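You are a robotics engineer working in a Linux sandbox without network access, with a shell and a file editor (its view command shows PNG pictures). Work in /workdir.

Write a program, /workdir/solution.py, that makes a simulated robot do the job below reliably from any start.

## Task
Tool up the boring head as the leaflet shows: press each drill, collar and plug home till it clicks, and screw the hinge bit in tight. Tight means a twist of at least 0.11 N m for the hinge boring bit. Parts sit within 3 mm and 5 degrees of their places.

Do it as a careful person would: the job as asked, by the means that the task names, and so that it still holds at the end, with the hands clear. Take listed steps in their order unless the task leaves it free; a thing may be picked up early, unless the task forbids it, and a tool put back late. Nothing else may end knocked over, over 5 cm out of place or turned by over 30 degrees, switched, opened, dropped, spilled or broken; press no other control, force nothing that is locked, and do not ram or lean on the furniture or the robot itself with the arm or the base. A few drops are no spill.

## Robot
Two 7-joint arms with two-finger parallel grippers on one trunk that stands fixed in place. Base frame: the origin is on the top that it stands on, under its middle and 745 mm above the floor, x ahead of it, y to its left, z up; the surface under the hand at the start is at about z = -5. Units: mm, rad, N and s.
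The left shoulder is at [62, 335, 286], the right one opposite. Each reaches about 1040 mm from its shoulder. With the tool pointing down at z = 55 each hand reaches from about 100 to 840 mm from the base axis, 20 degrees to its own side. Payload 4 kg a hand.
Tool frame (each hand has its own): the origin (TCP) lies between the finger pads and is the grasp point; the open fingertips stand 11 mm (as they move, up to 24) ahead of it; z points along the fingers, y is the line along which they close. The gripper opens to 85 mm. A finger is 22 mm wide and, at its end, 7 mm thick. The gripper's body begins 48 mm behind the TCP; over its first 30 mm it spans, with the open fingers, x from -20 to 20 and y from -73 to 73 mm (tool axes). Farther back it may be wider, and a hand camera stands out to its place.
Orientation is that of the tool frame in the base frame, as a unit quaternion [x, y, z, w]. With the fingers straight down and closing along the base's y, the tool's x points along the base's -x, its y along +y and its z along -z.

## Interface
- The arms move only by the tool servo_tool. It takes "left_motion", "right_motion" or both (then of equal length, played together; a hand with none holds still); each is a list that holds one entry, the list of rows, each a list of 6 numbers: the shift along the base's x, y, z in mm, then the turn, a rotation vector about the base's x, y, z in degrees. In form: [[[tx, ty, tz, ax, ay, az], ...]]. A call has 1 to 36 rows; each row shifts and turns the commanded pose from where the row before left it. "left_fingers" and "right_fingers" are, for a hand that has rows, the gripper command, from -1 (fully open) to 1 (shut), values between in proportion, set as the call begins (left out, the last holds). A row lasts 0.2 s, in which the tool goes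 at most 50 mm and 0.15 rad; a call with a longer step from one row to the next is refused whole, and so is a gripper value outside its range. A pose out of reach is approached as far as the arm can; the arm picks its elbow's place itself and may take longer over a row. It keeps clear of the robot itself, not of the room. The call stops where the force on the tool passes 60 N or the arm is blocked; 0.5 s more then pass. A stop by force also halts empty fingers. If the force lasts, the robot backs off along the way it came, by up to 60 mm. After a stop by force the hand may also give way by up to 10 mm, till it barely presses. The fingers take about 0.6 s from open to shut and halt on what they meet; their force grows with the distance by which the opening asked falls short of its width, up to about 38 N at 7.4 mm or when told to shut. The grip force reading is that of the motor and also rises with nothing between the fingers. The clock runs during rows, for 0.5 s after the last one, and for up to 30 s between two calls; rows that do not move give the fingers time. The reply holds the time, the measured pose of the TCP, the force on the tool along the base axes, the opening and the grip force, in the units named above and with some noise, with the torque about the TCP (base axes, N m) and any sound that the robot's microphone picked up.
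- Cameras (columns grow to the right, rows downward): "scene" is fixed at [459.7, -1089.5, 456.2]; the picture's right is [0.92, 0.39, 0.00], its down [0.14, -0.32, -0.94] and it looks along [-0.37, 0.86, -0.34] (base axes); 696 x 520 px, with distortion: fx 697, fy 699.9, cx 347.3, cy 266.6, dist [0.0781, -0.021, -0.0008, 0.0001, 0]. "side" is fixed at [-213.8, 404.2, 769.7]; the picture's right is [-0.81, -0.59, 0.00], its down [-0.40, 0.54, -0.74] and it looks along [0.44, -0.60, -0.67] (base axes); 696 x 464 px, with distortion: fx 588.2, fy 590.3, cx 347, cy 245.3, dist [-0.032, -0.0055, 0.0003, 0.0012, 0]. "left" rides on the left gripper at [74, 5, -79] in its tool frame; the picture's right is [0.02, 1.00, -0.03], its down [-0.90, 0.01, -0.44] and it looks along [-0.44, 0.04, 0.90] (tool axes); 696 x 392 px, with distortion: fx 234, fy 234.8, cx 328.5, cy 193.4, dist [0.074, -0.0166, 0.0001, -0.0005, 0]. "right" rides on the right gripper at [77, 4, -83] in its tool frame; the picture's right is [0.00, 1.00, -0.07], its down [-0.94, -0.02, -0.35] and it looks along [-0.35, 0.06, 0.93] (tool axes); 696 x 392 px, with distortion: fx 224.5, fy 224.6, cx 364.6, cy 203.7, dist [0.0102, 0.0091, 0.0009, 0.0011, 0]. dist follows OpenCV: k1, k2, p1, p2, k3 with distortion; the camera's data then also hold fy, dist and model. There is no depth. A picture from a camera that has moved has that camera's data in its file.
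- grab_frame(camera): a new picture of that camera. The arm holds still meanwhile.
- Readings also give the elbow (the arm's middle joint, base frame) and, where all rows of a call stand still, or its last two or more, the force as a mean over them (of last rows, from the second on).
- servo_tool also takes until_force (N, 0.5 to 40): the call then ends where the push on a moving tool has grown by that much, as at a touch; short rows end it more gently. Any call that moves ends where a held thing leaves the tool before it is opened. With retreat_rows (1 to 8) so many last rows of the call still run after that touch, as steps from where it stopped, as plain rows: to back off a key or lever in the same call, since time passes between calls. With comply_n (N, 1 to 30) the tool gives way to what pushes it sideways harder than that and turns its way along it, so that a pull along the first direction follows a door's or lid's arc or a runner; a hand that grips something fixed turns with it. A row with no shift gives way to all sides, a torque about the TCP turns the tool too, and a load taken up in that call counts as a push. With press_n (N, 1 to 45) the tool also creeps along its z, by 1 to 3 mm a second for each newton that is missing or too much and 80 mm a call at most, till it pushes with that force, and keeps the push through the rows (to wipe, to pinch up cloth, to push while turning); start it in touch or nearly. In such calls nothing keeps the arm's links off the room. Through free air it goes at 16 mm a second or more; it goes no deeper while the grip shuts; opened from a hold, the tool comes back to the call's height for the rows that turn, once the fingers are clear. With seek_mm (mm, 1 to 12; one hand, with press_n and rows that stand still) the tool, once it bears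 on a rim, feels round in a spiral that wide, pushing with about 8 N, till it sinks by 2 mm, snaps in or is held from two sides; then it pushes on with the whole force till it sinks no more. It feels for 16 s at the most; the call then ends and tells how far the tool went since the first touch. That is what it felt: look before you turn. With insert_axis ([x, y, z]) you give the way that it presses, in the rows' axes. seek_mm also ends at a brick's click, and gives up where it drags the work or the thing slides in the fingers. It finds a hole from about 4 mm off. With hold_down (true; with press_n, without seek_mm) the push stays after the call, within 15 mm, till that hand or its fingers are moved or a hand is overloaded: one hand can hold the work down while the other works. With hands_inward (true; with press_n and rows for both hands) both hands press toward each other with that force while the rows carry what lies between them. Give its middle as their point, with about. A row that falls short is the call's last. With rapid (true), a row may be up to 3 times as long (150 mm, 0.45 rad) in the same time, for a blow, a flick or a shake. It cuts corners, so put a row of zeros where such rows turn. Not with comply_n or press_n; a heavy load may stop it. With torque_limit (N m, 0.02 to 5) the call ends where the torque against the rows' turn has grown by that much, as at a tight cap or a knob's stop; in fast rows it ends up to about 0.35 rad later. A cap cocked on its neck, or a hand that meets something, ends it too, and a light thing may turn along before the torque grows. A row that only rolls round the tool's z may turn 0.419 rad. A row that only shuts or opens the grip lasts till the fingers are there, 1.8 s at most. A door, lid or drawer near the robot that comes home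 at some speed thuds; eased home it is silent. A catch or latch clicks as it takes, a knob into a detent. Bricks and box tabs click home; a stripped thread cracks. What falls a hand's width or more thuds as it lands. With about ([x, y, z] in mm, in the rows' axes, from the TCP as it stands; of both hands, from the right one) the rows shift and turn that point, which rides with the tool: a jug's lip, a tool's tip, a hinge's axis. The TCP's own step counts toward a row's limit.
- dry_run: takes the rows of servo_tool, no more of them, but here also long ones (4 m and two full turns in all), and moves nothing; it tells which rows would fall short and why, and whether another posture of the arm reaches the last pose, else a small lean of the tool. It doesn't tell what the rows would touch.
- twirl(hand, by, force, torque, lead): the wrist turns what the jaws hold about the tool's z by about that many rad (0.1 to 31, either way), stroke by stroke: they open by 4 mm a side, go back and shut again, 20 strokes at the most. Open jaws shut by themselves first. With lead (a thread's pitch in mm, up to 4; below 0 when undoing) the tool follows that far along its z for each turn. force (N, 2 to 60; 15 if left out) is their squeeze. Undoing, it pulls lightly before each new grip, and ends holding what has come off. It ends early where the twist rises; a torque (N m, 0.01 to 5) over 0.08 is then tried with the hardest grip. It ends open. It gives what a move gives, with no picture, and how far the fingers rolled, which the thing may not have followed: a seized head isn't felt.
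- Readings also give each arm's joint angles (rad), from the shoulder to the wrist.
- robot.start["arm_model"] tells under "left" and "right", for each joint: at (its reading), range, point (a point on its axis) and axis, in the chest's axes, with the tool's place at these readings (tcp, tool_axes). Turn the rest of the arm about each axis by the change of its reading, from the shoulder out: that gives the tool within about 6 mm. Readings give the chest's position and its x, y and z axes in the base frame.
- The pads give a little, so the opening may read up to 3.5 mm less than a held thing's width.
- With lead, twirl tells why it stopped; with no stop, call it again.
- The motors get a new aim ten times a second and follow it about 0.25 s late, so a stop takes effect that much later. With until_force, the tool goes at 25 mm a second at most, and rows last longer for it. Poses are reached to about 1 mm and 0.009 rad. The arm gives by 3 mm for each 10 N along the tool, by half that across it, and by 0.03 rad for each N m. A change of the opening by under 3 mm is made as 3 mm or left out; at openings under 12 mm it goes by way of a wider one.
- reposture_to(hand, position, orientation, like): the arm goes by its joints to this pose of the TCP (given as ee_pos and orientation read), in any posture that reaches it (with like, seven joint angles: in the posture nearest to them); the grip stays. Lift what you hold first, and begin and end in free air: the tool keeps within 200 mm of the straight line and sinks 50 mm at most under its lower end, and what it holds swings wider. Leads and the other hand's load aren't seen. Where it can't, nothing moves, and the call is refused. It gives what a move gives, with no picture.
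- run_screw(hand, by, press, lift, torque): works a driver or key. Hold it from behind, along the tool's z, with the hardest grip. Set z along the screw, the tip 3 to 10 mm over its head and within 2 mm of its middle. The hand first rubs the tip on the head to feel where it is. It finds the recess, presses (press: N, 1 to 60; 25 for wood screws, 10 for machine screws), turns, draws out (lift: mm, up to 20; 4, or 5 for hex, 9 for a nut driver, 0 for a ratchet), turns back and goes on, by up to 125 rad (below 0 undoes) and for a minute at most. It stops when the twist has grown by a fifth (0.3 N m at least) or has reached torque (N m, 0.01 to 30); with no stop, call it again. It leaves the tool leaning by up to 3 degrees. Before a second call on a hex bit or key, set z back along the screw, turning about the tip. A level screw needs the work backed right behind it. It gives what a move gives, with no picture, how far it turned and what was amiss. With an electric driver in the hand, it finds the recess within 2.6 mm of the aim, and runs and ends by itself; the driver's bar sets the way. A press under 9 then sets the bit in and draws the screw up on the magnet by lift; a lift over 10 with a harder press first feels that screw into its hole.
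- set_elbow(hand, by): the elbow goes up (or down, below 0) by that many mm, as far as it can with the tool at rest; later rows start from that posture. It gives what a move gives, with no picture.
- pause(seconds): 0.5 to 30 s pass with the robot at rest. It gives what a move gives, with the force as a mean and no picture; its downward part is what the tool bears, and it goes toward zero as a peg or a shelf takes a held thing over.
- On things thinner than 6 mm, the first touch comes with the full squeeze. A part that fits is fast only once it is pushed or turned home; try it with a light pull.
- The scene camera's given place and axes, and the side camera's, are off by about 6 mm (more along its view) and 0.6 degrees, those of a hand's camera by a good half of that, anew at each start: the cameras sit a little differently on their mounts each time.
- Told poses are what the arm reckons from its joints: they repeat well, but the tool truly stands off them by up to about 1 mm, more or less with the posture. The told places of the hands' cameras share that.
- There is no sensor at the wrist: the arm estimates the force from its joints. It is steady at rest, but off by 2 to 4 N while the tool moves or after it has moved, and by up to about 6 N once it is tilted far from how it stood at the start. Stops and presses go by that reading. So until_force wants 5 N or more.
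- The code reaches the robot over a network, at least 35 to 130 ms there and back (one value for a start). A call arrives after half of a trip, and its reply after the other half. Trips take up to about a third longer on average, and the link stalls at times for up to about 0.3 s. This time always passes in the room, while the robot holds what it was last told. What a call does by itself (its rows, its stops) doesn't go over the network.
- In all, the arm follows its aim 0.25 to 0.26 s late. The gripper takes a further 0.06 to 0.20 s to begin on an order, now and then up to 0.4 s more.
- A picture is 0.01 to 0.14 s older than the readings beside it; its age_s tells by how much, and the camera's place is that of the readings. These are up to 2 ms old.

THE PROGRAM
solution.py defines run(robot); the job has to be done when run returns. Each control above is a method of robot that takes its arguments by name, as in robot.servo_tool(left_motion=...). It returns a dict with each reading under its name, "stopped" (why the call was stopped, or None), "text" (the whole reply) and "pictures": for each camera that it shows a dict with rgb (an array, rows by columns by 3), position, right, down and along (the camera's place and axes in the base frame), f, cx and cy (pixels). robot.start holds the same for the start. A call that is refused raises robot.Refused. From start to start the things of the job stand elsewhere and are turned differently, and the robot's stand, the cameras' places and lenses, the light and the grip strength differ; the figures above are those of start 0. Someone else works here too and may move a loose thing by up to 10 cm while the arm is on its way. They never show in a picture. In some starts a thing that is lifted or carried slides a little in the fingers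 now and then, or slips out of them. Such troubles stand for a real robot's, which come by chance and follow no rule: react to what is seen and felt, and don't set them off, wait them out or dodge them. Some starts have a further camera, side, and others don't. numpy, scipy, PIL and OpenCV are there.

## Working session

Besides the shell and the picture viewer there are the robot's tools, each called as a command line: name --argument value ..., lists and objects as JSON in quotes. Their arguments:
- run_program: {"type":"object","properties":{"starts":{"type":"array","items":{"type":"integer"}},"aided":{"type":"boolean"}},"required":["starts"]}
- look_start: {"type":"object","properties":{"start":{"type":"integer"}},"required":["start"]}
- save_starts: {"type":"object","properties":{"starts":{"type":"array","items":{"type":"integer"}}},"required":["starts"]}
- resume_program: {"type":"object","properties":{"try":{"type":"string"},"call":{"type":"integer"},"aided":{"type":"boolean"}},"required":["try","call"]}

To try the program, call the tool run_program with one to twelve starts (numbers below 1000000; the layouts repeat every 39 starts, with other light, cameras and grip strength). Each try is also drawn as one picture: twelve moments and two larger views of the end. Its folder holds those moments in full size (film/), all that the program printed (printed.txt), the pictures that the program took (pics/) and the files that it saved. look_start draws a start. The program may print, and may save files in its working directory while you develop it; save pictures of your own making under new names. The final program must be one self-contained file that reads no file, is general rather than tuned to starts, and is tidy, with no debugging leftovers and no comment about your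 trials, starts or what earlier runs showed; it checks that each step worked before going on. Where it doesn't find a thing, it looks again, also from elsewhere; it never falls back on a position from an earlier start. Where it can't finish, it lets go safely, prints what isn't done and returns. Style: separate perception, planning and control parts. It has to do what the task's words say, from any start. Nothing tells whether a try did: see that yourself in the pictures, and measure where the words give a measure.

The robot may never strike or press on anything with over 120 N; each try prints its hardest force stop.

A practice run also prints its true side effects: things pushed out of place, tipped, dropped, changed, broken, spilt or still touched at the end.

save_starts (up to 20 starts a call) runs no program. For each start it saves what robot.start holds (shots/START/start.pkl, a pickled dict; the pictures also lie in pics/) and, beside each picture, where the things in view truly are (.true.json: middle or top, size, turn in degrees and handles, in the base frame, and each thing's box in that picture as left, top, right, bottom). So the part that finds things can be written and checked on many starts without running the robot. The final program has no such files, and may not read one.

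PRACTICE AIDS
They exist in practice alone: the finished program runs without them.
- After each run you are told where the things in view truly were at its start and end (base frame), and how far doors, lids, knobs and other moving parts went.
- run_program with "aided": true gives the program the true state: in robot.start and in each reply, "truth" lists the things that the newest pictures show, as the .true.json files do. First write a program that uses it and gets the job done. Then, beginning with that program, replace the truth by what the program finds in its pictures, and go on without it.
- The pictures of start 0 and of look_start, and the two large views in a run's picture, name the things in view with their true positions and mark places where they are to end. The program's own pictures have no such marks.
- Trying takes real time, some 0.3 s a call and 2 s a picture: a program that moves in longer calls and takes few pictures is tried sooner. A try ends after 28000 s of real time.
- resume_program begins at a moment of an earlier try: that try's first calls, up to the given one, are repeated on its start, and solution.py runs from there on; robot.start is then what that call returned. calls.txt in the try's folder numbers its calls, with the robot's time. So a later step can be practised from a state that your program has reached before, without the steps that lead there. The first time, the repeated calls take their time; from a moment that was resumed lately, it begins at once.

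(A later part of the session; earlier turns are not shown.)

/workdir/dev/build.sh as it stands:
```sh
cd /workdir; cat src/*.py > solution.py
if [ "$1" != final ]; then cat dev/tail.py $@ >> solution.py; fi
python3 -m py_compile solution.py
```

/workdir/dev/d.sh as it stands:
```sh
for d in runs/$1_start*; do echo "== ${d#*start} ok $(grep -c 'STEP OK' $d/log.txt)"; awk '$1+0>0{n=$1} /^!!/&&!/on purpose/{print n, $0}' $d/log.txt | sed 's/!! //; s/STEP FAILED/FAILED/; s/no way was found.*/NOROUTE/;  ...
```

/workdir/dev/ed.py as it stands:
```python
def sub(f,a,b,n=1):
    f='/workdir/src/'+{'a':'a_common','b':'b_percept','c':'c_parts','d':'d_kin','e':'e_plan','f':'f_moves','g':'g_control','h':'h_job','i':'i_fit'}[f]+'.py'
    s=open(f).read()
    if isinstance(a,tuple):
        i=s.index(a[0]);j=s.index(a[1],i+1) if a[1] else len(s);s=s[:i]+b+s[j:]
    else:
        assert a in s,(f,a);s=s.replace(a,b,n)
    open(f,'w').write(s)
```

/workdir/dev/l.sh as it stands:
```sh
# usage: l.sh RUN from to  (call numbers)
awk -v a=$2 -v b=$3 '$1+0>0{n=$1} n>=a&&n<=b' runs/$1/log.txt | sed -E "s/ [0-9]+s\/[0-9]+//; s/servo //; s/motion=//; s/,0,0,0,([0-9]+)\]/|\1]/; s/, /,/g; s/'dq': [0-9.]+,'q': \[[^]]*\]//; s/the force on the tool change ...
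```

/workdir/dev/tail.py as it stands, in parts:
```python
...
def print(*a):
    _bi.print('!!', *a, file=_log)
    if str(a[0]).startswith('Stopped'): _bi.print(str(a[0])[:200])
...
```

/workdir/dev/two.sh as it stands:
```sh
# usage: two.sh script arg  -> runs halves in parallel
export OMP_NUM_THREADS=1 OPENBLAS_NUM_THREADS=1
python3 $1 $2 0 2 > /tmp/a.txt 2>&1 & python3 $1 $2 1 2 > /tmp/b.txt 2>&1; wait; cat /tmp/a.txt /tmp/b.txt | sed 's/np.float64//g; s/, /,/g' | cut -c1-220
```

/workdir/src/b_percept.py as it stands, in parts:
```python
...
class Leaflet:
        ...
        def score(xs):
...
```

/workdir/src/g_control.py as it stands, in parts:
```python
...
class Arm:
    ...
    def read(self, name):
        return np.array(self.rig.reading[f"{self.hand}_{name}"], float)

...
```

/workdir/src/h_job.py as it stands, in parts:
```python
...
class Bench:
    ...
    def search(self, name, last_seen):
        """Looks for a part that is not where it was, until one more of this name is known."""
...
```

```bash
cd /workdir && PYTHONPATH=dev python3 - <<'EOF'
from ed import sub
sub('c', '''        heights = (relief[cells[..., 1], cells[..., 0]] - up).max(axis=-1)
        stable = heights <= ndimage.minimum_filter1d(heights + 0.7, 5)
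''', '''        levels = relief[cells[..., 1], cells[..., 0]]
        heights = (levels - up).max(axis=-1)
        bearing = levels - up > heights[..., None] - 1.5
        stable = np.where(bearing, levels, -999).max(axis=-1) > np.where(bearing, levels, 999).min(axis=-1) + 2
        stable &= heights <= ndimage.minimum_filter1d(heights + 0.7, 5)
''')
sub('c', '''            best = xs[np.argsort(-score(xs))[:keep]]
''', '''            values = np.concatenate([score(some) for some in np.array_split(xs, len(xs) // 1000 + 1)])
            best = xs[np.argsort(-values)[:keep]]
''')
EOF
cat dev/surv.py; time sh dev/two.sh dev/surv.py 021,022
```

```text
exec(open('/workdir/dev/world.py').read().split("if __name__")[0])
ds=sum([sorted(glob.glob(f'runs/{r}_start*')) for r in sys.argv[1].split(',')],[])[int(sys.argv[2])::int(sys.argv[3])]
S={};IP={}
for d in ds:
    L=open(d+'/log.txt').read()
    if '# MOVE' not in L: continue
    vs,H=session(d);n=L.split('# head')[0].count(' LOOK ');V=vs[:n]
    b=Bench(None);b.head=H;b.views=V;b.shapes={k:Shape(x,H.scale) for k,x in SECTIONS.items()};b.trays=[find_tray(V,H,s) for s in(-1,1)]
    T=[t for t in truths(V)]
    for lf in [x for x in T if 'leaf' in x['name']]:
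        a=np.radians(lf['yaw']);c=np.array(lf['centre'])-heading(a+np.pi/2)*lf['size'][1]/2
        b.leaflet=Leaflet.at([c[0],c[1],a,lf['size'][0]/400],H.bench_z)
    db=b.recognise(V,H.frame.p,640,0.33)
    for p in b.loose:
        e=min([norm(p.centre-t['centre']) for t in T if NAMES.get(t['name'],t['name'])==p.name]+[999]);S.setdefault(p.name,[]).append(p.score)
        if e>4.5: print(d,'WRONG',p.name,round(p.score,2),round(e,1))
    if b.missing(): print(d,'missing',b.missing(),[(p.name,round(p.score,2),round(min(norm(p.centre-t['centre']) for t in T if NAMES.get(t['name'],t['name'])==p.name))) for p in db[:3]],flush=True)
    LOG=[];dbg=lambda *a:LOG.append(a);b.loose=[]
    for blk in L.split('# MOVE ')[1:]:
        m=re.match(r'(.*?) (\d) (left|right) (seat|thread)',blk)
        if m and '# PUT' in blk and ('# PUT True' in blk or m[4]=='thread') and '!!' not in blk.split('# PUT')[0]:
            i=int(re.search(r'LOOK \w+ view (\d+)',blk.split('# PUT')[1])[1]);p=seat_for(m[1],b.shapes[m[1]],H,int(m[2])).part;so=b.furniture()+b.part_solids()
            ok=is_in_place([vs[i]],p,so);IP.setdefault(p.name[-5:],[]).append((ok,LOG[-1][2:]));bad=is_in_place(V,p,so);b.fitted.append(p)
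            if bad: print('empty seat taken for filled',d,p.name,LOG[-1])
for k in S: print(k,len(S[k]),np.sort(S[k])[:4])
for k in IP: print(k,len(IP[k]),[x[1] for x in IP[k] if not x[0]])
thin orange drill 18 [0.37 0.39 0.39 0.39]
thin black drill 27 [0.36 0.36 0.37 0.37]
thick orange drill 9 [0.35 0.36 0.36 0.39]
thick black drill 9 [0.35 0.35 0.36 0.37]
plug 18 [0.47 0.47 0.49 0.49]
collar 18 [0.55 0.56 0.57 0.57]
hinge bit 9 [0.35 0.41 0.44 0.45]
drill 49 [(0.26,np.False_,(1.4))]
plug 16 []
ollar 14 []
e bit 5 []
thick black drill 10 [0.31 0.36 0.38 0.4 ]
thin black drill 30 [0.36 0.37 0.39 0.4 ]
thin orange drill 20 [0.36 0.38 0.39 0.39]
thick orange drill 10 [0.38 0.38 0.38 0.39]
plug 20 [0.45 0.49 0.5  0.51]
collar 20 [0.54 0.55 0.55 0.57]
hinge bit 10 [0.37 0.39 0.42 0.42]
drill 53 [(0.22,np.False_,(1.5)),(0.3,np.False_,(0.4)),(0.16,np.True_,(0.7))]
plug 14 [(0.59,np.False_,(0.8))]
ollar 13 []
e bit 6 []
real	3m45.679s
user	7m8.214s
sys	0m2.167s
```

```bash
cd /workdir && sh dev/build.sh dev/x_seat.py
```

```text
(no output)
```

run_program --starts '[1,10,31,32,33,34]' --aided true

```text
start 1: the program ran to its end; ended at 2104 s after 1104 calls; force stops 0; side effects: none; picture: runs/023_start1/film.png
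truly, at the start (base frame, mm): thin black drill middle [97.0, 128.0, 40.0], turned -83.0 degrees; thin orange drill middle [190.0, -618.0, 40.0], turned -83.0 degrees; thin black drill middle [156.0, 136.0, 40.0], turned -83.0 degrees; thin orange drill middle [184.0, -567.0, 40.0], turned -83.0 degrees; thin black drill middle [162.0, 85.0, 40.0], turned -83.0 degrees; thick black drill middle [110.0, 27.0, 40.0], turned -83.0 degrees; thick orange drill middle [236.0, -509.0, 40.0], turned -83.0 degrees; countersink collar middle [233.0, -578.0, 29.0], turned 115.0 degrees; countersink collar middle [233.0, -620.0, 29.0], turned -84.0 degrees; blanking plug middle [164.0, -65.0, 15.0], turned -179.0 degrees; blanking plug middle [238.0, -207.0, 6.0], turned 99.0 degrees; hinge boring bit middle [101.0, 194.0, 9.0], turned 128.0 degrees; boring head leaflet middle [414.0, -101.0, 124.0], turned -79.0 degrees
truly, at the end (base frame, mm): thin black drill middle [165.0, -220.0, 103.0], turned -53.0 degrees; thin orange drill middle [169.0, -249.0, 101.0], turned -97.0 degrees; thin black drill middle [-6.0, -72.0, 4.0], turned -134.0 degrees; thin orange drill middle [162.0, -190.0, 101.0], turned 113.0 degrees; thin black drill middle [173.0, -278.0, 101.0], turned -121.0 degrees; thick black drill middle [151.0, -103.0, 103.0], turned -113.0 degrees; thick orange drill middle [176.0, -308.0, 101.0], turned -82.0 degrees; countersink collar middle [233.0, -578.0, 29.0], turned 115.0 degrees; countersink collar middle [233.0, -620.0, 29.0], turned -84.0 degrees; blanking plug middle [154.0, -132.0, 83.0], turned -73.0 degrees; blanking plug middle [315.0, -135.0, 5.0], turned -154.0 degrees; hinge boring bit middle [101.0, 194.0, 9.0], turned 128.0 degrees
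Stopped: the plug was not found. Not done: plug at socket 9, collar at socket 1, collar at socket 8, hinge bit at socket 10

start 10: the program ran to its end; ended at 1326 s after 713 calls; force stops 0; side effects: none; picture: runs/023_start10/film.png
truly, at the start (base frame, mm): thin black drill middle [128.0, 50.0, 42.0], turned -77.0 degrees; thin orange drill middle [259.0, -531.0, 42.0], turned -77.0 degrees; thin black drill middle [165.0, 170.0, 42.0], turned -77.0 degrees; thin orange drill middle [104.0, 156.0, 42.0], turned -77.0 degrees; thin black drill middle [308.0, -464.0, 42.0], turned -77.0 degrees; thick black drill middle [177.0, 117.0, 42.0], turned -77.0 degrees; thick orange drill middle [271.0, -584.0, 42.0], turned -77.0 degrees; countersink collar middle [273.0, -488.0, 31.0], turned 89.0 degrees; countersink collar middle [316.0, -566.0, 31.0], turned -59.0 degrees; blanking plug middle [81.0, 6.0, 5.0], turned 120.0 degrees; blanking plug middle [150.0, -439.0, 5.0], turned 86.0 degrees; boring head leaflet middle [517.0, -245.0, 134.0], turned -81.0 degrees
truly, at the end (base frame, mm): thin black drill middle [194.0, -123.0, 108.0], turned -63.0 degrees; thin orange drill middle [215.0, -216.0, 108.0], turned -31.0 degrees; thin black drill middle [222.0, -246.0, 108.0], turned -62.0 degrees; thin orange drill middle [201.0, -154.0, 108.0], turned -30.0 degrees; thin black drill middle [208.0, -185.0, 108.0], turned 13.0 degrees; thick black drill middle [180.0, -61.0, 108.0], turned -122.0 degrees; thick orange drill middle [229.0, -277.0, 108.0], turned -47.0 degrees; countersink collar middle [180.0, -61.0, 118.0], turned 65.0 degrees; countersink collar middle [229.0, -277.0, 118.0], turned -145.0 degrees; blanking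 plug middle [187.0, -92.0, 88.0], turned -62.0 degrees; blanking plug middle [236.0, -308.0, 88.0], turned 58.0 degrees; hinge boring bit middle [247.0, -358.0, 102.0], turned -28.0 degrees

start 31: the program ran to its end; ended at 1212 s after 665 calls; force stops 0; side effects: none; picture: runs/023_start31/film.png
truly, at the start (base frame, mm): thin black drill middle [389.0, -474.0, 39.0], turned -79.0 degrees; thin orange drill middle [224.0, 46.0, 39.0], turned -79.0 degrees; thin black drill middle [276.0, 111.0, 39.0], turned -79.0 degrees; thin orange drill middle [204.0, 152.0, 39.0], turned -79.0 degrees; thin black drill middle [348.0, -592.0, 39.0], turned -79.0 degrees; thick black drill middle [338.0, -539.0, 39.0], turned -79.0 degrees; thick orange drill middle [265.0, 164.0, 39.0], turned -79.0 degrees; countersink collar middle [345.0, -484.0, 27.0], turned -33.0 degrees; countersink collar middle [392.0, -546.0, 27.0], turned 1.0 degrees; blanking plug middle [361.0, -147.0, 3.0], turned 118.0 degrees; blanking plug middle [447.0, -616.0, 3.0], turned -30.0 degrees; hinge boring bit middle [337.0, 27.0, 6.0], turned 172.0 degrees; boring head leaflet middle [582.0, -50.0, 129.0], turned -84.0 degrees
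truly, at the end (base frame, mm): thin black drill middle [297.0, -192.0, 104.0], turned -139.0 degrees; thin orange drill middle [292.0, -161.0, 104.0], turned -138.0 degrees; thin black drill middle [286.0, -130.0, 104.0], turned -154.0 degrees; thin orange drill middle [303.0, -223.0, 104.0], turned -95.0 degrees; thin black drill middle [309.0, -253.0, 104.0], turned -138.0 degrees; thick black drill middle [274.0, -69.0, 104.0], turned -49.0 degrees; thick orange drill middle [315.0, -284.0, 104.0], turned -96.0 degrees; countersink collar middle [274.0, -69.0, 114.0], turned -21.0 degrees; countersink collar middle [315.0, -284.0, 114.0], turned -26.0 degrees; blanking plug middle [280.0, -100.0, 84.0], turned 143.0 degrees; blanking plug middle [321.0, -315.0, 84.0], turned -154.0 degrees; hinge boring bit middle [331.0, -365.0, 98.0], turned 75.0 degrees

start 32: the program ran to its end; ended at 1393 s after 765 calls; force stops 0; side effects: none; picture: runs/023_start32/film.png
truly, at the start (base frame, mm): thin black drill middle [364.0, -432.0, 37.0], turned -59.0 degrees; thin orange drill middle [58.0, 79.0, 37.0], turned -59.0 degrees; thin black drill middle [391.0, -353.0, 37.0], turned -59.0 degrees; thin orange drill middle [84.0, 158.0, 37.0], turned -59.0 degrees; thin black drill middle [2.0, 172.0, 37.0], turned -59.0 degrees; thick black drill middle [392.0, -478.0, 37.0], turned -59.0 degrees; thick orange drill middle [57.0, 205.0, 37.0], turned -59.0 degrees; countersink collar middle [351.0, -380.0, 25.0], turned 163.0 degrees; countersink collar middle [411.0, -441.0, 25.0], turned -85.0 degrees; blanking plug middle [188.0, 165.0, 0.0], turned 47.0 degrees; blanking plug middle [371.0, -265.0, 0.0], turned -62.0 degrees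; hinge boring bit middle [130.0, 58.0, 3.0], turned -179.0 degrees; boring head leaflet middle [481.0, -54.0, 121.0], turned -41.0 degrees
truly, at the end (base frame, mm): thin black drill middle [240.0, -173.0, 102.0], turned -44.0 degrees; thin orange drill middle [192.0, -92.0, 102.0], turned -165.0 degrees; thin black drill middle [208.0, -119.0, 102.0], turned -44.0 degrees; thin orange drill middle [224.0, -146.0, 102.0], turned -74.0 degrees; thin black drill middle [176.0, -65.0, 102.0], turned -59.0 degrees; thick black drill middle [143.0, -11.0, 102.0], turned -44.0 degrees; thick orange drill middle [257.0, -200.0, 102.0], turned -44.0 degrees; countersink collar middle [143.0, -11.0, 112.0], turned -176.0 degrees; countersink collar middle [257.0, -200.0, 112.0], turned -37.0 degrees; blanking plug middle [159.0, -38.0, 83.0], turned -78.0 degrees; blanking plug middle [273.0, -227.0, 83.0], turned -43.0 degrees; hinge boring bit middle [299.0, -271.0, 96.0], turned 110.0 degrees

start 33: the program ran to its end; ended at 1187 s after 638 calls; force stops 0; side effects: none; picture: runs/023_start33/film.png
truly, at the start (base frame, mm): thin black drill middle [286.0, -550.0, 40.0], turned -85.0 degrees; thin orange drill middle [282.0, 207.0, 40.0], turned -85.0 degrees; thin black drill middle [338.0, -440.0, 40.0], turned -85.0 degrees; thin orange drill middle [286.0, 155.0, 40.0], turned -85.0 degrees; thin black drill middle [230.0, 98.0, 40.0], turned -85.0 degrees; thick black drill middle [282.0, -498.0, 40.0], turned -85.0 degrees; thick orange drill middle [221.0, 202.0, 40.0], turned -85.0 degrees; countersink collar middle [290.0, -450.0, 29.0], turned 34.0 degrees; countersink collar middle [329.0, -537.0, 29.0], turned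 -23.0 degrees; blanking plug middle [259.0, 58.0, 5.0], turned 155.0 degrees; blanking plug middle [260.0, -630.0, 5.0], turned -165.0 degrees; hinge boring bit middle [386.0, 24.0, 8.0], turned 63.0 degrees; boring head leaflet middle [562.0, -183.0, 127.0], turned -83.0 degrees
truly, at the end (base frame, mm): thin black drill middle [282.0, -209.0, 103.0], turned -160.0 degrees; thin orange drill middle [280.0, -179.0, 103.0], turned -130.0 degrees; thin black drill middle [277.0, -149.0, 103.0], turned -145.0 degrees; thin orange drill middle [274.0, -118.0, 103.0], turned -115.0 degrees; thin black drill middle [272.0, -88.0, 103.0], turned -115.0 degrees; thick black drill middle [267.0, -27.0, 103.0], turned -85.0 degrees; thick orange drill middle [285.0, -240.0, 103.0], turned -115.0 degrees; countersink collar middle [285.0, -240.0, 113.0], turned 131.0 degrees; countersink collar middle [267.0, -27.0, 113.0], turned -4.0 degrees; blanking plug middle [269.0, -58.0, 84.0], turned 140.0 degrees; blanking plug middle [287.0, -270.0, 84.0], turned -85.0 degrees; hinge boring bit middle [292.0, -319.0, 98.0], turned -136.0 degrees

start 34: the program ran to its end; ended at 1213 s after 676 calls; force stops 0; side effects: none; picture: runs/023_start34/film.png
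truly, at the start (base frame, mm): thin black drill middle [457.0, -412.0, 37.0], turned -52.0 degrees; thin orange drill middle [20.0, 137.0, 37.0], turned -52.0 degrees; thin black drill middle [100.0, 134.0, 37.0], turned -52.0 degrees; thin orange drill middle [472.0, -334.0, 37.0], turned -52.0 degrees; thin black drill middle [68.0, 175.0, 37.0], turned -52.0 degrees; thick black drill middle [85.0, 56.0, 37.0], turned -52.0 degrees; thick orange drill middle [489.0, -453.0, 37.0], turned -52.0 degrees; countersink collar middle [513.0, -381.0, 26.0], turned -58.0 degrees; countersink collar middle [515.0, -427.0, 26.0], turned -65.0 degrees; blanking plug middle [228.0, 16.0, 2.0], turned 39.0 degrees; blanking plug middle [331.0, -366.0, 2.0], turned -143.0 degrees; hinge boring bit middle [266.0, 81.0, 5.0], turned 65.0 degrees; boring head leaflet middle [594.0, -31.0, 130.0], turned -60.0 degrees
truly, at the end (base frame, mm): thin black drill middle [260.0, -124.0, 100.0], turned -37.0 degrees; thin orange drill middle [242.0, -101.0, 100.0], turned -37.0 degrees; thin black drill middle [223.0, -77.0, 100.0], turned -51.0 degrees; thin orange drill middle [279.0, -148.0, 100.0], turned -22.0 degrees; thin black drill middle [298.0, -172.0, 101.0], turned -51.0 degrees; thick black drill middle [185.0, -30.0, 100.0], turned 38.0 degrees; thick orange drill middle [317.0, -195.0, 100.0], turned -51.0 degrees; countersink collar middle [185.0, -30.0, 109.0], turned -27.0 degrees; countersink collar middle [317.0, -195.0, 109.0], turned -73.0 degrees; blanking plug middle [204.0, -53.0, 81.0], turned 159.0 degrees; blanking plug middle [336.0, -219.0, 81.0], turned -40.0 degrees; hinge boring bit middle [366.0, -258.0, 94.0], turned 30.0 degrees
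```

```bash
cd /workdir; sh dev/d.sh 023 80 40; for d in runs/023_start*; do grep '# PUSH' $d/log.txt | awk '{printf "%s %s%s %.1f; ", substr($(NF-3),1,4), substr($(NF-2),1,1), substr($(NF-1),1,1), $NF}'; echo; done
```

```text
== 1 ok 8
268 right arm stopped on its way: held thing left tool; commanded pose is now me;363 left arm stopped on its way: held thing left tool; commanded pose is now mea;2 400 black drill could not be gripped;461 left arm stopped on its way: held thing left tool; commanded pose is now mea;548 left arm stopped on its way: arm was blocked; commanded pose is now measured;549 left arm stopped on its way: held thing left tool; commanded pose is now mea;567 black drill is not home;2 576 black drill moved;2 651 plug moved;1101 Stopped: plug was not found. Not done: plug at socket 9, collar at socket 1;
== 10 ok 12

== 31 ok 12
491 collar is not home;
== 32 ok 12
335 plug moved;623 right arm stopped on its way: held thing left tool; commanded pose is now me;
== 33 ok 12

== 34 ok 12
340 orange drill did not go in;
dril TF 1.4; dril TT -0.4; dril TT 0.2; dril TF 1.4; dril TT 0.4; dril FT -19.3; dril TF -0.7; dril TT 0.0; plug TT 0.9; 
dril TF 1.0; dril TT 1.0; dril TT 1.1; dril TT 1.2; dril TT 1.3; dril TT 0.6; dril TT 1.3; plug TT 1.5; plug TT 1.2; coll TT 1.0; coll TT 1.1; 
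dril TT 1.8; dril TT 2.0; dril TT 1.9; dril TT 1.7; dril TT 2.0; dril TT 1.7; dril TT 1.8; plug TT 2.6; plug TT 2.1; coll FT 3.0; coll TF 1.8; coll TT 2.5; 
dril TT 0.3; dril TT 0.5; dril TT 0.5; dril TT 0.5; dril TT 0.3; dril TT 0.5; dril TT 0.5; plug TT 1.2; plug TT 1.1; coll TT 1.9; coll TT 0.9; 
dril TT 0.5; dril TT 0.6; dril TT 0.7; dril TT 0.8; dril TT 0.5; dril TT 0.7; dril TT 0.8; plug TT 1.1; plug TT 1.2; coll TT 2.0; coll TT 1.1; 
dril TT 0.9; dril TT 0.3; dril TT 0.9; dril TT 1.1; dril TT 0.6; dril TF 1.9; dril TT 1.0; plug TT 1.8; plug TT 1.5; coll TT 2.6; coll TT 2.8; 
```

```bash
cd /workdir && awk '$1+0>0{n=$1} /# (MOVE|FINISH|PUSH|STEP|found)|^!!/{print n, $0}' runs/023_start1/log.txt | sed -n 13,200p | sed 's/stopped on its way.*hand): //' | cut -c1-90 | head -90
```

```text
102 # MOVE thick black drill left seat firm [ 0.  0. -1.] 4.2
122 !! left on purpose
127 # FINISH thick black drill
140 # PUSH thick black drill True False 1.3646395993437181
141 # STEP OK thick black drill 0
141 # MOVE thin black drill left seat firm [ 0.  0. -1.] 2.8
172 # PUSH thin black drill True True -0.4353604006562648
173 # STEP OK thin black drill 2
173 # MOVE thin orange drill right seat firm [ 0.34  0.   -0.94] 7.6
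197 !! left on purpose
200 # FINISH thin orange drill
212 # PUSH thin orange drill True True 0.16463959934372951
213 # STEP OK thin orange drill 3
213 # MOVE thin black drill left seat firm [-0.17  0.   -0.98] 4.6
251 # PUSH thin black drill True False 1.3646395993437181
252 # STEP OK thin black drill 4
252 # MOVE thin orange drill right seat firm [ 0.47  0.   -0.88] 9.7
268 !! the right arm the held thing left the tool; the commanded pose is now the measured 
288 # found thin orange drill 0.41 [ 401.6  -374.09    3.6 ] [ 0.88 -0.48  0.  ]
288 # MOVE thin orange drill right hole square [-0.8  0.  -0.6] 6.1
307 # MOVE thin orange drill right seat firm [ 0.47  0.   -0.88] 12.8
330 !! left on purpose
333 # FINISH thin orange drill
346 # PUSH thin orange drill True True 0.36463959934371815
347 # STEP OK thin orange drill 5
347 # MOVE thin black drill left seat firm [-0.17  0.   -0.98] 5.3
363 !! the left arm the held thing left the tool; the commanded pose is now the measured o
390 # found thin black drill 0.38 [ 296.97 -150.28    3.6 ] [-0.58  0.82  0.  ]
390 # MOVE thin black drill left flat square [-0.94  0.   -0.34] 6.0
400 !! the thin black drill could not be gripped
419 # found thin black drill 0.35 [ 297.31 -150.22    3.6 ] [-0.57  0.82  0.  ]
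419 # MOVE thin black drill left flat square [ 0.94  0.   -0.34] 6.8
429 !! the thin black drill could not be gripped
448 # found thin black drill 0.37 [ 297.53 -150.08    3.6 ] [-0.58  0.82  0.  ]
448 # MOVE thin black drill left flat spare [-1.  0. -0.] 8.9
461 !! the left arm the held thing left the tool; the commanded pose is now the measured o
480 # found thin black drill 0.36 [212.5   61.35   3.6 ] [0.08 1.   0.  ]
480 # MOVE thin black drill left flat spare [-1.  0. -0.] 10.6
499 # MOVE thin black drill left hole square [-0.8  0.  -0.6] 6.6
524 # MOVE thin black drill left seat firm [ 0.17  0.   -0.98] 5.2
548 !! the left arm the arm was blocked; the commanded pose is now the measured one
549 !! the left arm the held thing left the tool; the commanded pose is now the measured o
552 # FINISH thin black drill
566 # PUSH thin black drill False True -19.26340633381696
567 !! the thin black drill is not home
570 # MOVE thin black drill left seat firm [ 0.17  0.   -0.98] 4.9
576 !! the thin black drill is not where it was
576 # MOVE thin black drill left seat firm [-0.17  0.   -0.98] 7.9
581 !! the thin black drill is not where it was
581 # FINISH thin black drill
597 # PUSH thin black drill True False -0.6634063338169653
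598 # STEP OK thin black drill 6
598 # MOVE thick orange drill left seat firm [ 0.47  0.   -0.88] 8.6
617 !! left on purpose
623 # FINISH thick orange drill
639 # PUSH thick orange drill True True 0.03659366618305171
640 # STEP OK thick orange drill 7
640 # MOVE plug right seat firm [-0.47  0.   -0.88] 10.6
651 !! the plug is not where it was
670 # found plug 0.45 [162.89 -65.23  13.95] [ 1.   -0.01  0.06]
670 # MOVE plug left flat skew [-0.38  0.92  0.06] 12.7
696 # MOVE plug left flat skew [0. 1. 0.] 4.9
705 !! the plug is not where it was
909 # MOVE plug left flat square [-0.8  0.  -0.6] 4.5
942 # MOVE plug left seat firm [ 0.  0. -1.] 2.6
969 # PUSH plug True True 0.8896790414395355
970 # STEP OK plug 1
1101 !! Stopped: the plug was not found. Not done: plug at socket 9, collar at socket 1, c
```

```bash
cd /workdir && sh dev/l.sh 023_start1 129 140 110; echo; sh dev/l.sh 023_start1 160 173 110; echo;  sh dev/l.sh 023_start1 535 567 150
```

```text
129 repos l  -> [150.6,-102.2,210.3] F [-1.3,-1.0,1.6] o 0.0 
130 l [0,0,-43|10] until_f=6 -> [150.6,-102.1,167.2] F [-0.1,-0.5,0.3] o 0.0 
131 l [0,0,-3.5|2] until_f=12 -> [150.5,-102.0,164.1] F [1.1,1.0,0.9] o 0.0 
132 l [0,0,-3|3] -> [150.8,-103.2,163.4] F [0.8,0.7,6.7] o 0.0 
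133 l [0,0,-3|3] -> [151.0,-103.7,163.2] F [1.2,0.4,12.5] o 0.0 
134 l [0,0,-3|3] -> [150.5,-104.5,163.3] F [0.4,0.9,18.3] o 0.0 
135 l [0,0,-3|3] -> [150.5,-105.0,163.1] F [0.3,1.8,22.1] o 0.0 
136 l [0,0,-3|3] -> [150.4,-105.1,163.0] F [0.9,3.0,28.0] o 0.0 
137 l [0,0,-3|3] -> [150.5,-105.1,162.9] F [1.1,5.0,34.7] o 0.0 
138 l [0,0,-3|3] -> [150.6,-105.2,162.8] F [1.1,6.9,41.1] o 0.0 
139 l [0,0,-3|3] -> [150.7,-105.2,162.7] F [1.1,8.9,47.4] o 0.0 
140 l [0,0,22.9|2] -> [150.3,-102.5,163.7] F [-0.1,-0.6,3.6] o 0.0 
# PUSH thick black drill True False 1.3646395993437181

160 l [0,0,0|1] fingers=0.28 -> [158.4,-160.8,112.1] F [-2.4,0.2,0.6] o 30.8 {slid: ([0,0,2],0)}
161 l [0,0,72|5] -> [157.9,-160.5,184.2] F [-0.6,-0.5,1.0] o 30.8 
162 l [0,0,0|1] fingers=1.0 -> [157.7,-160.5,183.8] F [-0.9,-0.7,1.3] o 0.0 
163 repos l  -> [158.0,-160.4,210.6] F [-0.1,0.4,-0.6] o 0.0 
164 l [0,0,-43|10] until_f=6 -> [157.7,-160.7,166.7] F [0.1,0.5,0.2] o 0.0 
165 l [0,0,-3.5|2] until_f=12 -> [157.6,-161.2,163.8] F [1.1,-0.5,1.2] o 0.0 
166 l [0,0,-3|3] -> [158.0,-161.5,163.6] F [0.2,-1.1,5.7] o 0.0 
167 l [0,0,-3|3] -> [157.5,-162.3,163.3] F [-0.1,-0.5,11.0] o 0.0 
168 l [0,0,-3|3] -> [158.2,-163.0,163.3] F [0.1,-0.2,16.1] o 0.0 
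169 l [0,0,-3|3] -> [158.4,-163.4,163.2] F [0.0,-0.1,19.6] o 0.0 
170 l [0,0,-3|3] -> [158.2,-163.9,162.9] F [0.3,0.4,24.7] o 0.0 
171 l [0,0,-3|3] -> [157.8,-162.4,161.7] F [0.5,6.1,30.4] o 0.0 {heard: snap}
172 l [0,0,15.9|2] -> [158.2,-161.4,161.9] F [1.2,-3.3,0.5] o 0.0 
# PUSH thin black drill True True -0.4353604006562648
173 l [0,0,48.6|4] -> [157.7,-160.5,210.1] F [-0.1,-0.2,0.2] o 0.0 {heard: pop}
# STEP OK thin black drill 2
# MOVE thin orange drill right seat firm [ 0.34  0.   -0.94] 7.6

535 l [0,0,22|6] until_f=40 -> [113.7,30.1,71.5] F [-0.3,-0.2,-0.2] o 14.4 {slid: ([0,1,1],0)}
536 l [0.4,-0.6,50|4] -> [113.7,29.4,122.0] F [0.6,-0.2,0.8] o 14.4 {slid: ([0,0,1],0)}
537 repos l  -> [182.8,-27.1,112.8] F [1.3,-0.4,-0.6] o 14.4 {slid: ([0,0,1],0),}
538 repos l  -> [308.0,-113.3,200.1] F [2.0,1.5,0.0] o 14.4 {slid: ([0,0,1],0),}
539 repos l  -> [443.7,-149.2,407.9] F [2.5,0.8,-0.2] o 14.4 {slid: ([0,0,1],0),}
540 repos l  -> [171.7,-273.9,157.9] F [1.9,0.2,0.0] o 14.4 {slid: ([0,0,1],0),}
541 l [0,0,-23.4|6] until_f=8 -> [172.0,-273.8,134.7] F [1.4,-0.4,-0.1] o 14.4 {slid: ([0,0,1],0)}
542 l [0,0,-16|10] until_f=6 -> [172.0,-274.2,118.9] F [0.6,-0.5,-0.6] o 14.4 {slid: ([-1,-1,1],0)}
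543 l [0,0,-5.6|3] until_f=6 -> [172.0,-274.2,113.1] F [0.7,0.6,0.7] o 14.4 {slid: ([-1,-1,1],0)}
# PUT False [ 0.09 -0.35  2.86]
544 l [0,0,0|1] fingers=0.54 -> [172.0,-274.1,113.1] F [0.3,0.6,1.6] o 20.0 {slid: ([0,-1,1],0)}
545 l [0,0,0|1] fingers=0.28 -> [172.0,-274.1,113.1] F [0.4,0.6,1.6] o 30.8 {slid: ([0,-1,1],0)}
546 l [0,0,48|4] -> [171.8,-273.9,161.4] F [1.1,-0.1,-0.3] o 30.8 
547 l [0,0,0|1] fingers=1.0 -> [171.7,-273.9,160.7] F [0.8,-0.5,0.2] o 2.0 
548 repos l  -> [176.9,-275.8,162.1] F [-6.0,-0.8,3.5] o 1.2 {stopped: the arm was blocked; the commanded pose is now the measured one,stops so far: 1
!! the left arm stopped on its way: stopped (left hand): the arm was blocked; the commanded pose is now the measured one
549 repos l  -> [178.6,-255.4,178.5] F [2.3,0.9,-0.5] o 0.0 {stopped: the held thing left the tool; the commanded pose is now the measured o,stops so 
!! the left arm stopped on its way: stopped (left hand): the held thing left the tool; the commanded pose is now the measured one
550 repos l  -> [170.1,-272.3,206.5] F [0.7,-0.2,-0.5] o 0.0 {stops so far: 1,}
551 l [0,0,0|1] -> [170.1,-272.1,206.6] F [1.0,-0.3,-0.8] o 0.0 {stops so far: 1}
552 LOOK left view 86
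# in place thin black drill 0.45 True 1.5
# FINISH thin black drill
553 repos l  -> [168.7,-280.6,212.8] F [-0.1,0.4,0.3] o 0.0 {stops so far: 1,}
554 l [0,0,-43|10] until_f=6 -> [168.7,-281.0,168.9] F [0.7,0.0,0.8] o 0.0 {stops so far: 1}
555 l [0,0,-3.5|2] until_f=12 -> [169.0,-280.9,165.9] F [0.2,0.7,0.3] o 0.0 {stops so far: 1}
556 l [0,0,-3|3] -> [168.9,-281.0,165.7] F [-0.1,0.3,4.2] o 0.0 {stops so far: 1}
557 l [0,0,-3|3] -> [169.0,-282.1,165.5] F [-0.5,0.5,7.5] o 0.0 {stops so far: 1}
558 l [0,0,-3|3] -> [169.1,-282.3,165.4] F [0.4,0.8,11.5] o 0.0 {stops so far: 1}
559 l [0,0,-3|3] -> [169.0,-282.8,165.3] F [0.0,1.3,14.8] o 0.0 {stops so far: 1}
560 l [0,0,-3|3] -> [169.2,-283.2,165.2] F [-0.4,2.5,17.0] o 0.0 {stops so far: 1}
561 l [0,0,-3|3] -> [169.1,-283.2,165.1] F [-0.6,3.4,20.9] o 0.0 {stops so far: 1}
562 l [0,0,-3|3] -> [169.0,-283.2,165.1] F [-1.0,5.3,24.8] o 0.0 {stops so far: 1}
563 l [0,0,-3|3] -> [168.8,-283.3,165.0] F [-1.2,7.3,29.3] o 0.0 {stops so far: 1}
564 l [0,0,-3|3] -> [168.6,-283.8,164.8] F [-1.7,9.0,33.4] o 0.0 {stops so far: 1}
565 l [0,0,-3|3] -> [164.1,-285.0,145.1] F [-4.7,-3.8,10.0] o 0.0 {heard: snap,stops so far: 1}
566 l [0,0,9.2|2] -> [164.3,-284.9,145.1] F [-3.2,-8.1,-2.3] o 0.0 {stops so far: 1}
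# PUSH thin black drill False True -19.26340633381696
567 l [0,0,67.3|4] -> [168.9,-280.8,212.6] F [-0.2,0.3,0.5] o 0.0 {stops so far: 1}
!! the thin black drill is not home
```

```bash
cd /workdir && grep -oh "'heard': '[^']*'" runs/0{17,21,22,23}_*/log.txt | sort | uniq -c; grep -c "pop" runs/0{17,21,22,23}_*/log.txt | grep -v ':0'; python3 - <<'EOF'
import re,glob
for r in ('017','021','022'):
  out=[]
  for f in sorted(glob.glob(f'/workdir/runs/{r}_*/log.txt')):
    L=open(f).read().split('\n');m=[]
    for i,l in enumerate(L):
        if "'snap'" in l:
            m.append(max(float(re.search(r'F \[.*?, .*?, (.*?)\]',x)[1]) for x in (l,L[i-1]) if ' F [' in x))
    out.append(max(m,default=0))
  print(out)
EOF
sh dev/l.sh 023_start1 394 400 130; sh dev/l.sh 023_start1 424 429 130; sh dev/l.sh 023_start1 684 706 130
```

```text
      1 'heard': 'pop'
    318 'heard': 'snap'
     36 'heard': 'thud'
      1 'heard': 'thud, thud'
      1 'heard': 'thud, thud, thud'
runs/023_start1/log.txt:1
[31.8, 41.7, 37.0, 39.0, 30.6, 32.2, 0, 29.6, 41.7, 36.4]
[20.8, 22.9, 23.2, 41.7, 41.1, 37.4, 40.5, 0, 45.1, 35.9, 0, 17.1]
[28.4, 36.7, 38.3, 25.6, 38.6, 13.3, 23.2, 27.1]
394 LOOK left view 56
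# again thin black drill 0.43 [0.24 0.33 0.  ] 0.6
395 l [0,0,-23|2] -> [295.8,-155.1,52.0] F [0.8,0.6,0.6] o 24.1 
396 LOOK left view 57
# again thin black drill 0.42 [0.26 0.29 0.  ] 0.4
397 l [0.3,0.3,-3,0,0,0.4,2] -> [296.9,-154.8,49.0] F [0.8,0.4,0.4] o 24.1 
398 l [0,0,-22|6] until_f=8 -> [293.9,-157.4,32.6] F [1.1,-0.5,0.3] o 24.1 {stopped: touch}
399 l [0,0,1|2] -> [294.0,-157.7,33.8] F [1.7,-1.3,0.9] o 24.1 
400 l [-0.3,-0.3,41.7,-0,-0,-0.4,3] -> [293.4,-157.6,76.1] F [0.6,0.5,0.4] o 24.1 
!! the thin black drill could not be gripped
424 l [0,0,-23|2] -> [296.4,-155.0,52.1] F [1.3,0.8,0.5] o 24.1 
425 LOOK left view 65
# again thin black drill 0.43 [1.03 0.07 0.  ] 0.4
426 l [0.9,0.3,-3,0,-0,0.4,2] -> [297.8,-155.3,48.8] F [0.7,0.0,0.6] o 24.1 
427 l [0,0,-22|6] until_f=8 -> [297.8,-155.4,36.8] F [0.1,1.3,2.2] o 24.1 {stopped: touch}
428 l [0,0,1|2] -> [298.0,-155.4,37.8] F [1.3,2.0,0.7] o 24.1 
429 l [-0.9,-0.3,37.5,-0,0,-0.4,3] -> [297.1,-155.9,75.8] F [1.1,-0.1,-0.2] o 24.1 
!! the thin black drill could not be gripped
684 l [0,0,-22|6] until_f=8 -> [159.6,-53.7,29.7] F [1.0,2.1,6.0] o 42.8 {stops so far: 1}
685 l [0,0,0|1] fingers=1.0 -> [157.8,-55.0,31.1] F [-3.9,2.5,7.7] o 26.0 {stops so far: 1}
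686 l [0,0,22|6] until_f=40 -> [160.1,-53.8,50.5] F [-0.3,1.4,0.6] o 26.0 {stops so far: 1,slid: ([0,0,2],2)}
687 l [-1,0.2,74,0,-0,-0.5,5] -> [159.0,-53.6,125.2] F [-0.3,0.6,-0.1] o 26.0 {stops so far: 1,slid: ([0,0,2],2)}
688 repos l  -> [231.7,-76.2,208.2] F [1.8,0.5,0.6] o 26.0 {stops so far: 1,slid: ([0,0,2],4),}
689 repos l  -> [86.3,-193.1,197.0] F [1.1,1.0,0.8] o 26.0 {stops so far: 1,slid: ([-1,1,2],0),}
690 repos l  -> [-157.8,-179.5,152.6] F [-0.6,1.0,0.5] o 26.0 {stops so far: 1,slid: ([-1,0,2],-2),}
691 repos l  -> [-50.1,-159.1,72.2] F [-1.5,0.7,-0.5] o 26.0 {stops so far: 1,slid: ([-1,0,2],1),}
692 l [0,0,-44.2|10] until_f=8 -> [-50.0,-160.0,28.7] F [-0.3,0.4,0.5] o 26.0 {stops so far: 1,slid: ([-1,0,2],1)}
693 l [0,0,-11.8|11] until_f=5 -> [-49.6,-159.9,23.4] F [-1.2,0.2,1.1] o 26.0 {stopped: touch,stops so far: 1,slid: ([-1,1,2],1)}
# PUT False [ 0.27 -0.27 -1.2 ]
694 l [0,0,0|1] fingers=0.27 -> [-49.6,-159.9,23.3] F [-1.4,0.0,0.3] o 31.2 {stops so far: 1,slid: ([0,1,3],0)}
695 l [0,0,0|1] fingers=-0.01 -> [-49.6,-159.9,23.3] F [-1.4,-0.1,0.5] o 43.2 {stops so far: 1,slid: ([0,1,3],0)}
696 l [0,0,48|4] -> [-49.8,-159.5,71.5] F [-0.6,0.3,0.6] o 43.2 {stops so far: 1}
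# MOVE plug left flat skew [0. 1. 0.] 4.9
697 l [0,0,0|1] fingers=0.06 -> [-49.8,-159.5,71.2] F [-0.6,0.3,0.8] o 40.4 {stops so far: 1}
698 repos l  -> [-43.1,-180.3,189.8] F [0.2,0.8,1.3] o 40.4 {stops so far: 1,}
699 repos l  -> [-10.5,-159.7,314.4] F [0.9,2.3,0.0] o 40.4 {stops so far: 1,}
700 repos l  -> [140.7,-178.8,326.2] F [0.8,2.0,0.7] o 40.4 {stops so far: 1,}
701 repos l  -> [320.5,-136.4,371.0] F [1.0,1.1,0.8] o 40.4 {stops so far: 1,}
702 repos l  -> [237.6,-206.0,70.8] F [-0.1,1.3,0.7] o 40.4 {stops so far: 1,}
703 l [0,0,0|2] -> [237.6,-206.3,71.2] F [0.2,1.2,0.6] o 40.4 {stops so far: 1}
704 LOOK left view 103
# again plug 0.06 [-15.37   4.46   0.  ] 15.2
705 l [0,0,0|2] -> [237.6,-206.3,71.2] F [-0.3,1.3,0.5] o 40.4 {stops so far: 1}
!! the plug is not where it was
706 repos l  -> [260.5,-203.2,172.3] F [0.0,0.9,0.0] o 40.4 {stops so far: 1,}
```

```bash
cd /workdir && grep -E '^(39[2-8]|42[1-7]) ' runs/023_start1/log.txt | grep -v LOOK | cut -c1-230 | sed 's/, /,/g' | sed -n '1p;5p;6p;10p'; sed -n 30,70p dev/lib.py; cat dev/cases.py
```

```text
392 700s/501 servo l motion=[0,0,0,0,0,0,1] fingers=0.44 -> [296.7,-155.3,75.2] F [1.2,0.2,-0.3] T -0.06 o 24.1 
398 705s/504 servo l motion=[0,0,-22,0,0,0,6] until_f=8 -> [293.9,-157.4,32.6] F [1.1,-0.5,0.3] T -0.01 o 24.1 {'stopped': 'the force on the tool changed by as much as was asked; the commanded p'}
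421 756s/537 repos l  -> [296.3,-154.9,74.5] F [1.6,0.4,0.4] T 0.04 o 24.1 {'dq': 0.01,'q': [0.97,0.71,-0.4,1.84,1.05,0.56,1.99]}
427 761s/540 servo l motion=[0,0,-22,0,0,0,6] until_f=8 -> [297.8,-155.4,36.8] F [0.1,1.3,2.2] T -0.08 o 24.1 {'stopped': 'the force on the tool changed by as much as was asked; the commanded p'}
        H=next(h for h in (find_head(v,-5.) for v in vs) if h)
        H,e=calibrate(vs[:25],H); pickle.dump((H.vector(),{h:M[h].mount for h in M}),open(f,'wb'))
    x,m=pickle.load(open(f,'rb'))
    for h in M: M[h].mount=m[h]
    balance_colours(vs[:25],Head.from_vector(x))
    return vs,Head.from_vector(x)
def crop(v,p,half,n=160):
    """picture of a ball of radius half around p, resampled upright"""
    z=unit(p-v.pose.p);x=unit(np.cross(v.pose.R[:,1],z));y=np.cross(z,x)
    g=grid(np.linspace(-half,half,n),np.linspace(-half,half,n))
    return v.sample(p+g[...,:1]*x+g[...,1:2]*y).astype(np.uint8)
NAMES={'blanking plug':'plug','countersink collar':'collar','hinge boring bit':'hinge bit'}
def pshow(patch,part=None,n=130):
    inv=np.linalg.inv(np.float32([[1 / 3, 1.2, -0.9], [1 / 3, 0, 1.8], [1 / 3, -1.2, -0.9]]))
    im=np.exp(patch.tones@inv)-10; im=np.clip(im*min(3,110/np.median(im)),0,255)*(0.6+0.4*patch.clear[...,None])
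    k=n/len(im);im=cv2.resize(im.astype(np.uint8),(n,n))
    if part:
        o,ax,an=patch.frames(part.shape,part.vector()[None]);L=(o+part.shape.points@ax)[0];w=part.shape.weights[int(round(an[0]/part.shape.ANGLES[1]))]
        px=(L[:,:2]*patch.zoom/L[:,2:]+patch.n+0.5)*k-0.5
        for (x,y),ww in zip(px,w):
            if ww>0 and 0<=x<n-1 and 0<=y<n-1: im[int(round(y)),int(round(x))]=(255,255,0) if ww>1 else (255,0,255)
    return im
def wire(v,solids,im=None,col=(0,255,0),k=1):
    im=cv2.resize(np.clip(v.rgb*min(2.5,100/np.median(v.rgb)),0,255).astype(np.uint8),None,fx=k,fy=k) if im is None else im
    for s in solids:
        h=s.half;t=np.linspace(-1,1,40);L=[]
        if s.round:
            L=[np.stack([h[0]*np.cos(t*np.pi),h[0]*np.sin(t*np.pi),0*t+z*h[2]],1) for z in(-1,1)]
            d=unit(np.cross(s.pose.local(v.pose.p),UP));L+=[q*d*h[0]+t[:,None]*UP*h[2] for q in(-1,1)]
        else: L=[np.roll(np.stack([t,0*t+a,0*t+b],1),r,1)*h for r in range(3) for a in(-1,1) for b in(-1,1)]
        for l in L:
            w=s.pose.world(l);ok=v.sees(w,[s]) | v.sees(w+unit(v.pose.p-w),[s])
            for x,y in (v.project(w)[ok]+0.5)*k-0.5: im[int(round(y)),int(round(x))]=col
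    return im
def cut(v,im,p,n,k=1):
    x,y=(v.project(np.array(p,float))*k).astype(int);im=np.pad(im,((n,n),(n,n),(0,0)));return im[y+n//2:y+n//2+n,x+n//2:x+n//2+n]
def topview(solids,c,half=110,n=260,z0=-10):
    g=grid(np.linspace(-half,half,n),np.linspace(half,-half,n))+[c[0],c[1],0];o=np.array([c[0],c[1],20000.]);d=np.full((n,n),np.inf)
    for s in solids:
        if s.pose.p[2]<420: d=np.minimum(d,s.entry(o,g-o))
    z=np.nan_to_num(20000*(1-d),neginf=-20)
exec(open('/workdir/dev/drops.py').read().split("if __name__=='__main__':\n    for e")[0])
def cases(run):
    out=[]
    for d in sorted(glob.glob(f'runs/{run}_start*')):
        ms=[json.loads(l) for l in open(d+'/views.jsonl')];fs=sorted(glob.glob(d+'/drop_*.pkl'))
        if not fs: continue
        ns=[int(f[-8:-4]) for f in fs];H=Head.from_vector(pickle.load(open(fs[0],'rb'))['head'])
        L=open(d+'/log.txt').read().split('\n');sv=set()
        for i,l in enumerate(L):
            if ' LOOK ' in l and ' repos ' in L[i-2] and 'motion=[0,0,0,0,0,0,1]' in L[i-1]: sv.add(int(l.split()[-1]))
        first=[t for m in ms if m['n']<ns[0] for t in m['truth']];C=[]
        for i,m in enumerate(ms):
            if m['n']<ns[0] or i not in sv: continue
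            R=Rotation.from_quat(m['q']).as_matrix();cam=m['p']+R@CAMERA;s=R@SIGHT;tg=cam+s*(H.bench_z-cam[2])/s[2]
            for t in m['truth']:
                c=np.array(t.get('centre',[0,0,-999]));l=H.frame.local(c)
                if 'leaf' in t['name'] or c[2]<-50 or any(norm(c-u['centre'])<6 for u in first) or (abs(l[1])<3 and l[2]>-3 and t['tilt']<3) or norm((tg-c)[:2])>200: continue
                k=next((k for k in C if k['t']['name']==t['name'] and norm(c-k['t']['centre'])<5),None)
                if not k: k=dict(d=d,t=t,idx=[],tg=tg,H=H,name=NAMES.get(t['name'],t['name']),f=fs[max(j for j,n in enumerate(ns) if n<m['n'])]);C.append(k)
                k['idx'].append(i)
        out+=[k for k in C if len(k['idx'])>=2]
    for k in out:
        t,H=k['t'],k['H'];k['tag']=f"{k['d'][5:].replace('_start',':')}:{k['idx'][0]} {k['name']} {(H.frame.local(t['centre'])+[0,0,92*H.scale]).astype(int).tolist()} t{t['tilt']} y{(t['yaw']-np.degrees(H.yaw)+180)%360-180:.0f}".replace(', ',',')
    return out
_ses={}
def setup(k):
    if k['d'] not in _ses: _ses.clear();_ses[k['d']]=session(k['d'])[0]
    vs=_ses[k['d']];b,D=restore(k['f']);V=[vs[i] for i in k['idx']];V=[v for v in V if v.sees(np.array([k['t']['centre']],float),[],25)[0]] or V
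    T=[t for v in V[:2] for t in v.meta['truth']];c=np.array(k['t']['centre'])
    b.loose=[p for p in b.loose+b.fitted if any(norm(p.centre-t['centre'])<6 for t in T) and norm(p.centre-c)>6];b.fitted=[]
    b.missing=lambda: [] if len(b.loose)>b.n0 else [k['name']]
    b.n0=len(b.loose);k['others']=[np.array(t['centre']) for t in T if NAMES.get(t['name'],t['name'])==k['name']]
    return b,V,c
if __name__=='__main__':
    K=sum([cases(r) for r in sys.argv[1].split(',')],[]);part,parts=int(sys.argv[2]),int(sys.argv[3]);K=K[part*len(K)//parts:(part+1)*len(K)//parts];ok={};fal={}
    for k in K:
        b,V,c=setup(k);b.missing=lambda: [k['name']];kind=k['name'].split(' ',1)[-1]
        for n in(2,4):
            u,v,_=b.head.frame.local(k['tg']);sp=odd_spots(V[:n],b.head.frame.world(grid(np.arange(u-230,u+230,2.5),np.arange(v-230,v+230,2.5))),b.furniture(),b.part_solids())[:14]
            ds=norm((sp-c)[:,:2]);new=[b.part_at(V[:n],s,find_resting) for i,s in enumerate(sp) if ds[i]<40 or i<6 and n==2];new=[p for p in new if p]
            good=[p for p in new if norm(p.centre-c)<5 and abs(np.degrees(angle_between(p.axis,UP))-k['t']['tilt'])<12];bad=[p for p in new if all(norm(p.centre-o)>5 for o in k['others'])]
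            fal.setdefault(kind,[]).extend(p.score for p in bad)
            if good: ok.setdefault(kind,[]).append(max(p.score for p in good));break
        else: print('MISS',k['tag'],len(V),'spot',[(int(i),int(ds[i])) for i in np.flatnonzero(ds<40)[:2]],[(round(p.score,2),round(norm(p.centre-c))) for p in new if norm(p.centre-c)<40],flush=True)
    for kind in ok: print(kind,len(ok[kind]),np.sort(ok[kind])[:8],np.median(ok[kind]).round(2),'false',len(fal[kind]),np.sort(fal[kind])[::-1][:8])
```

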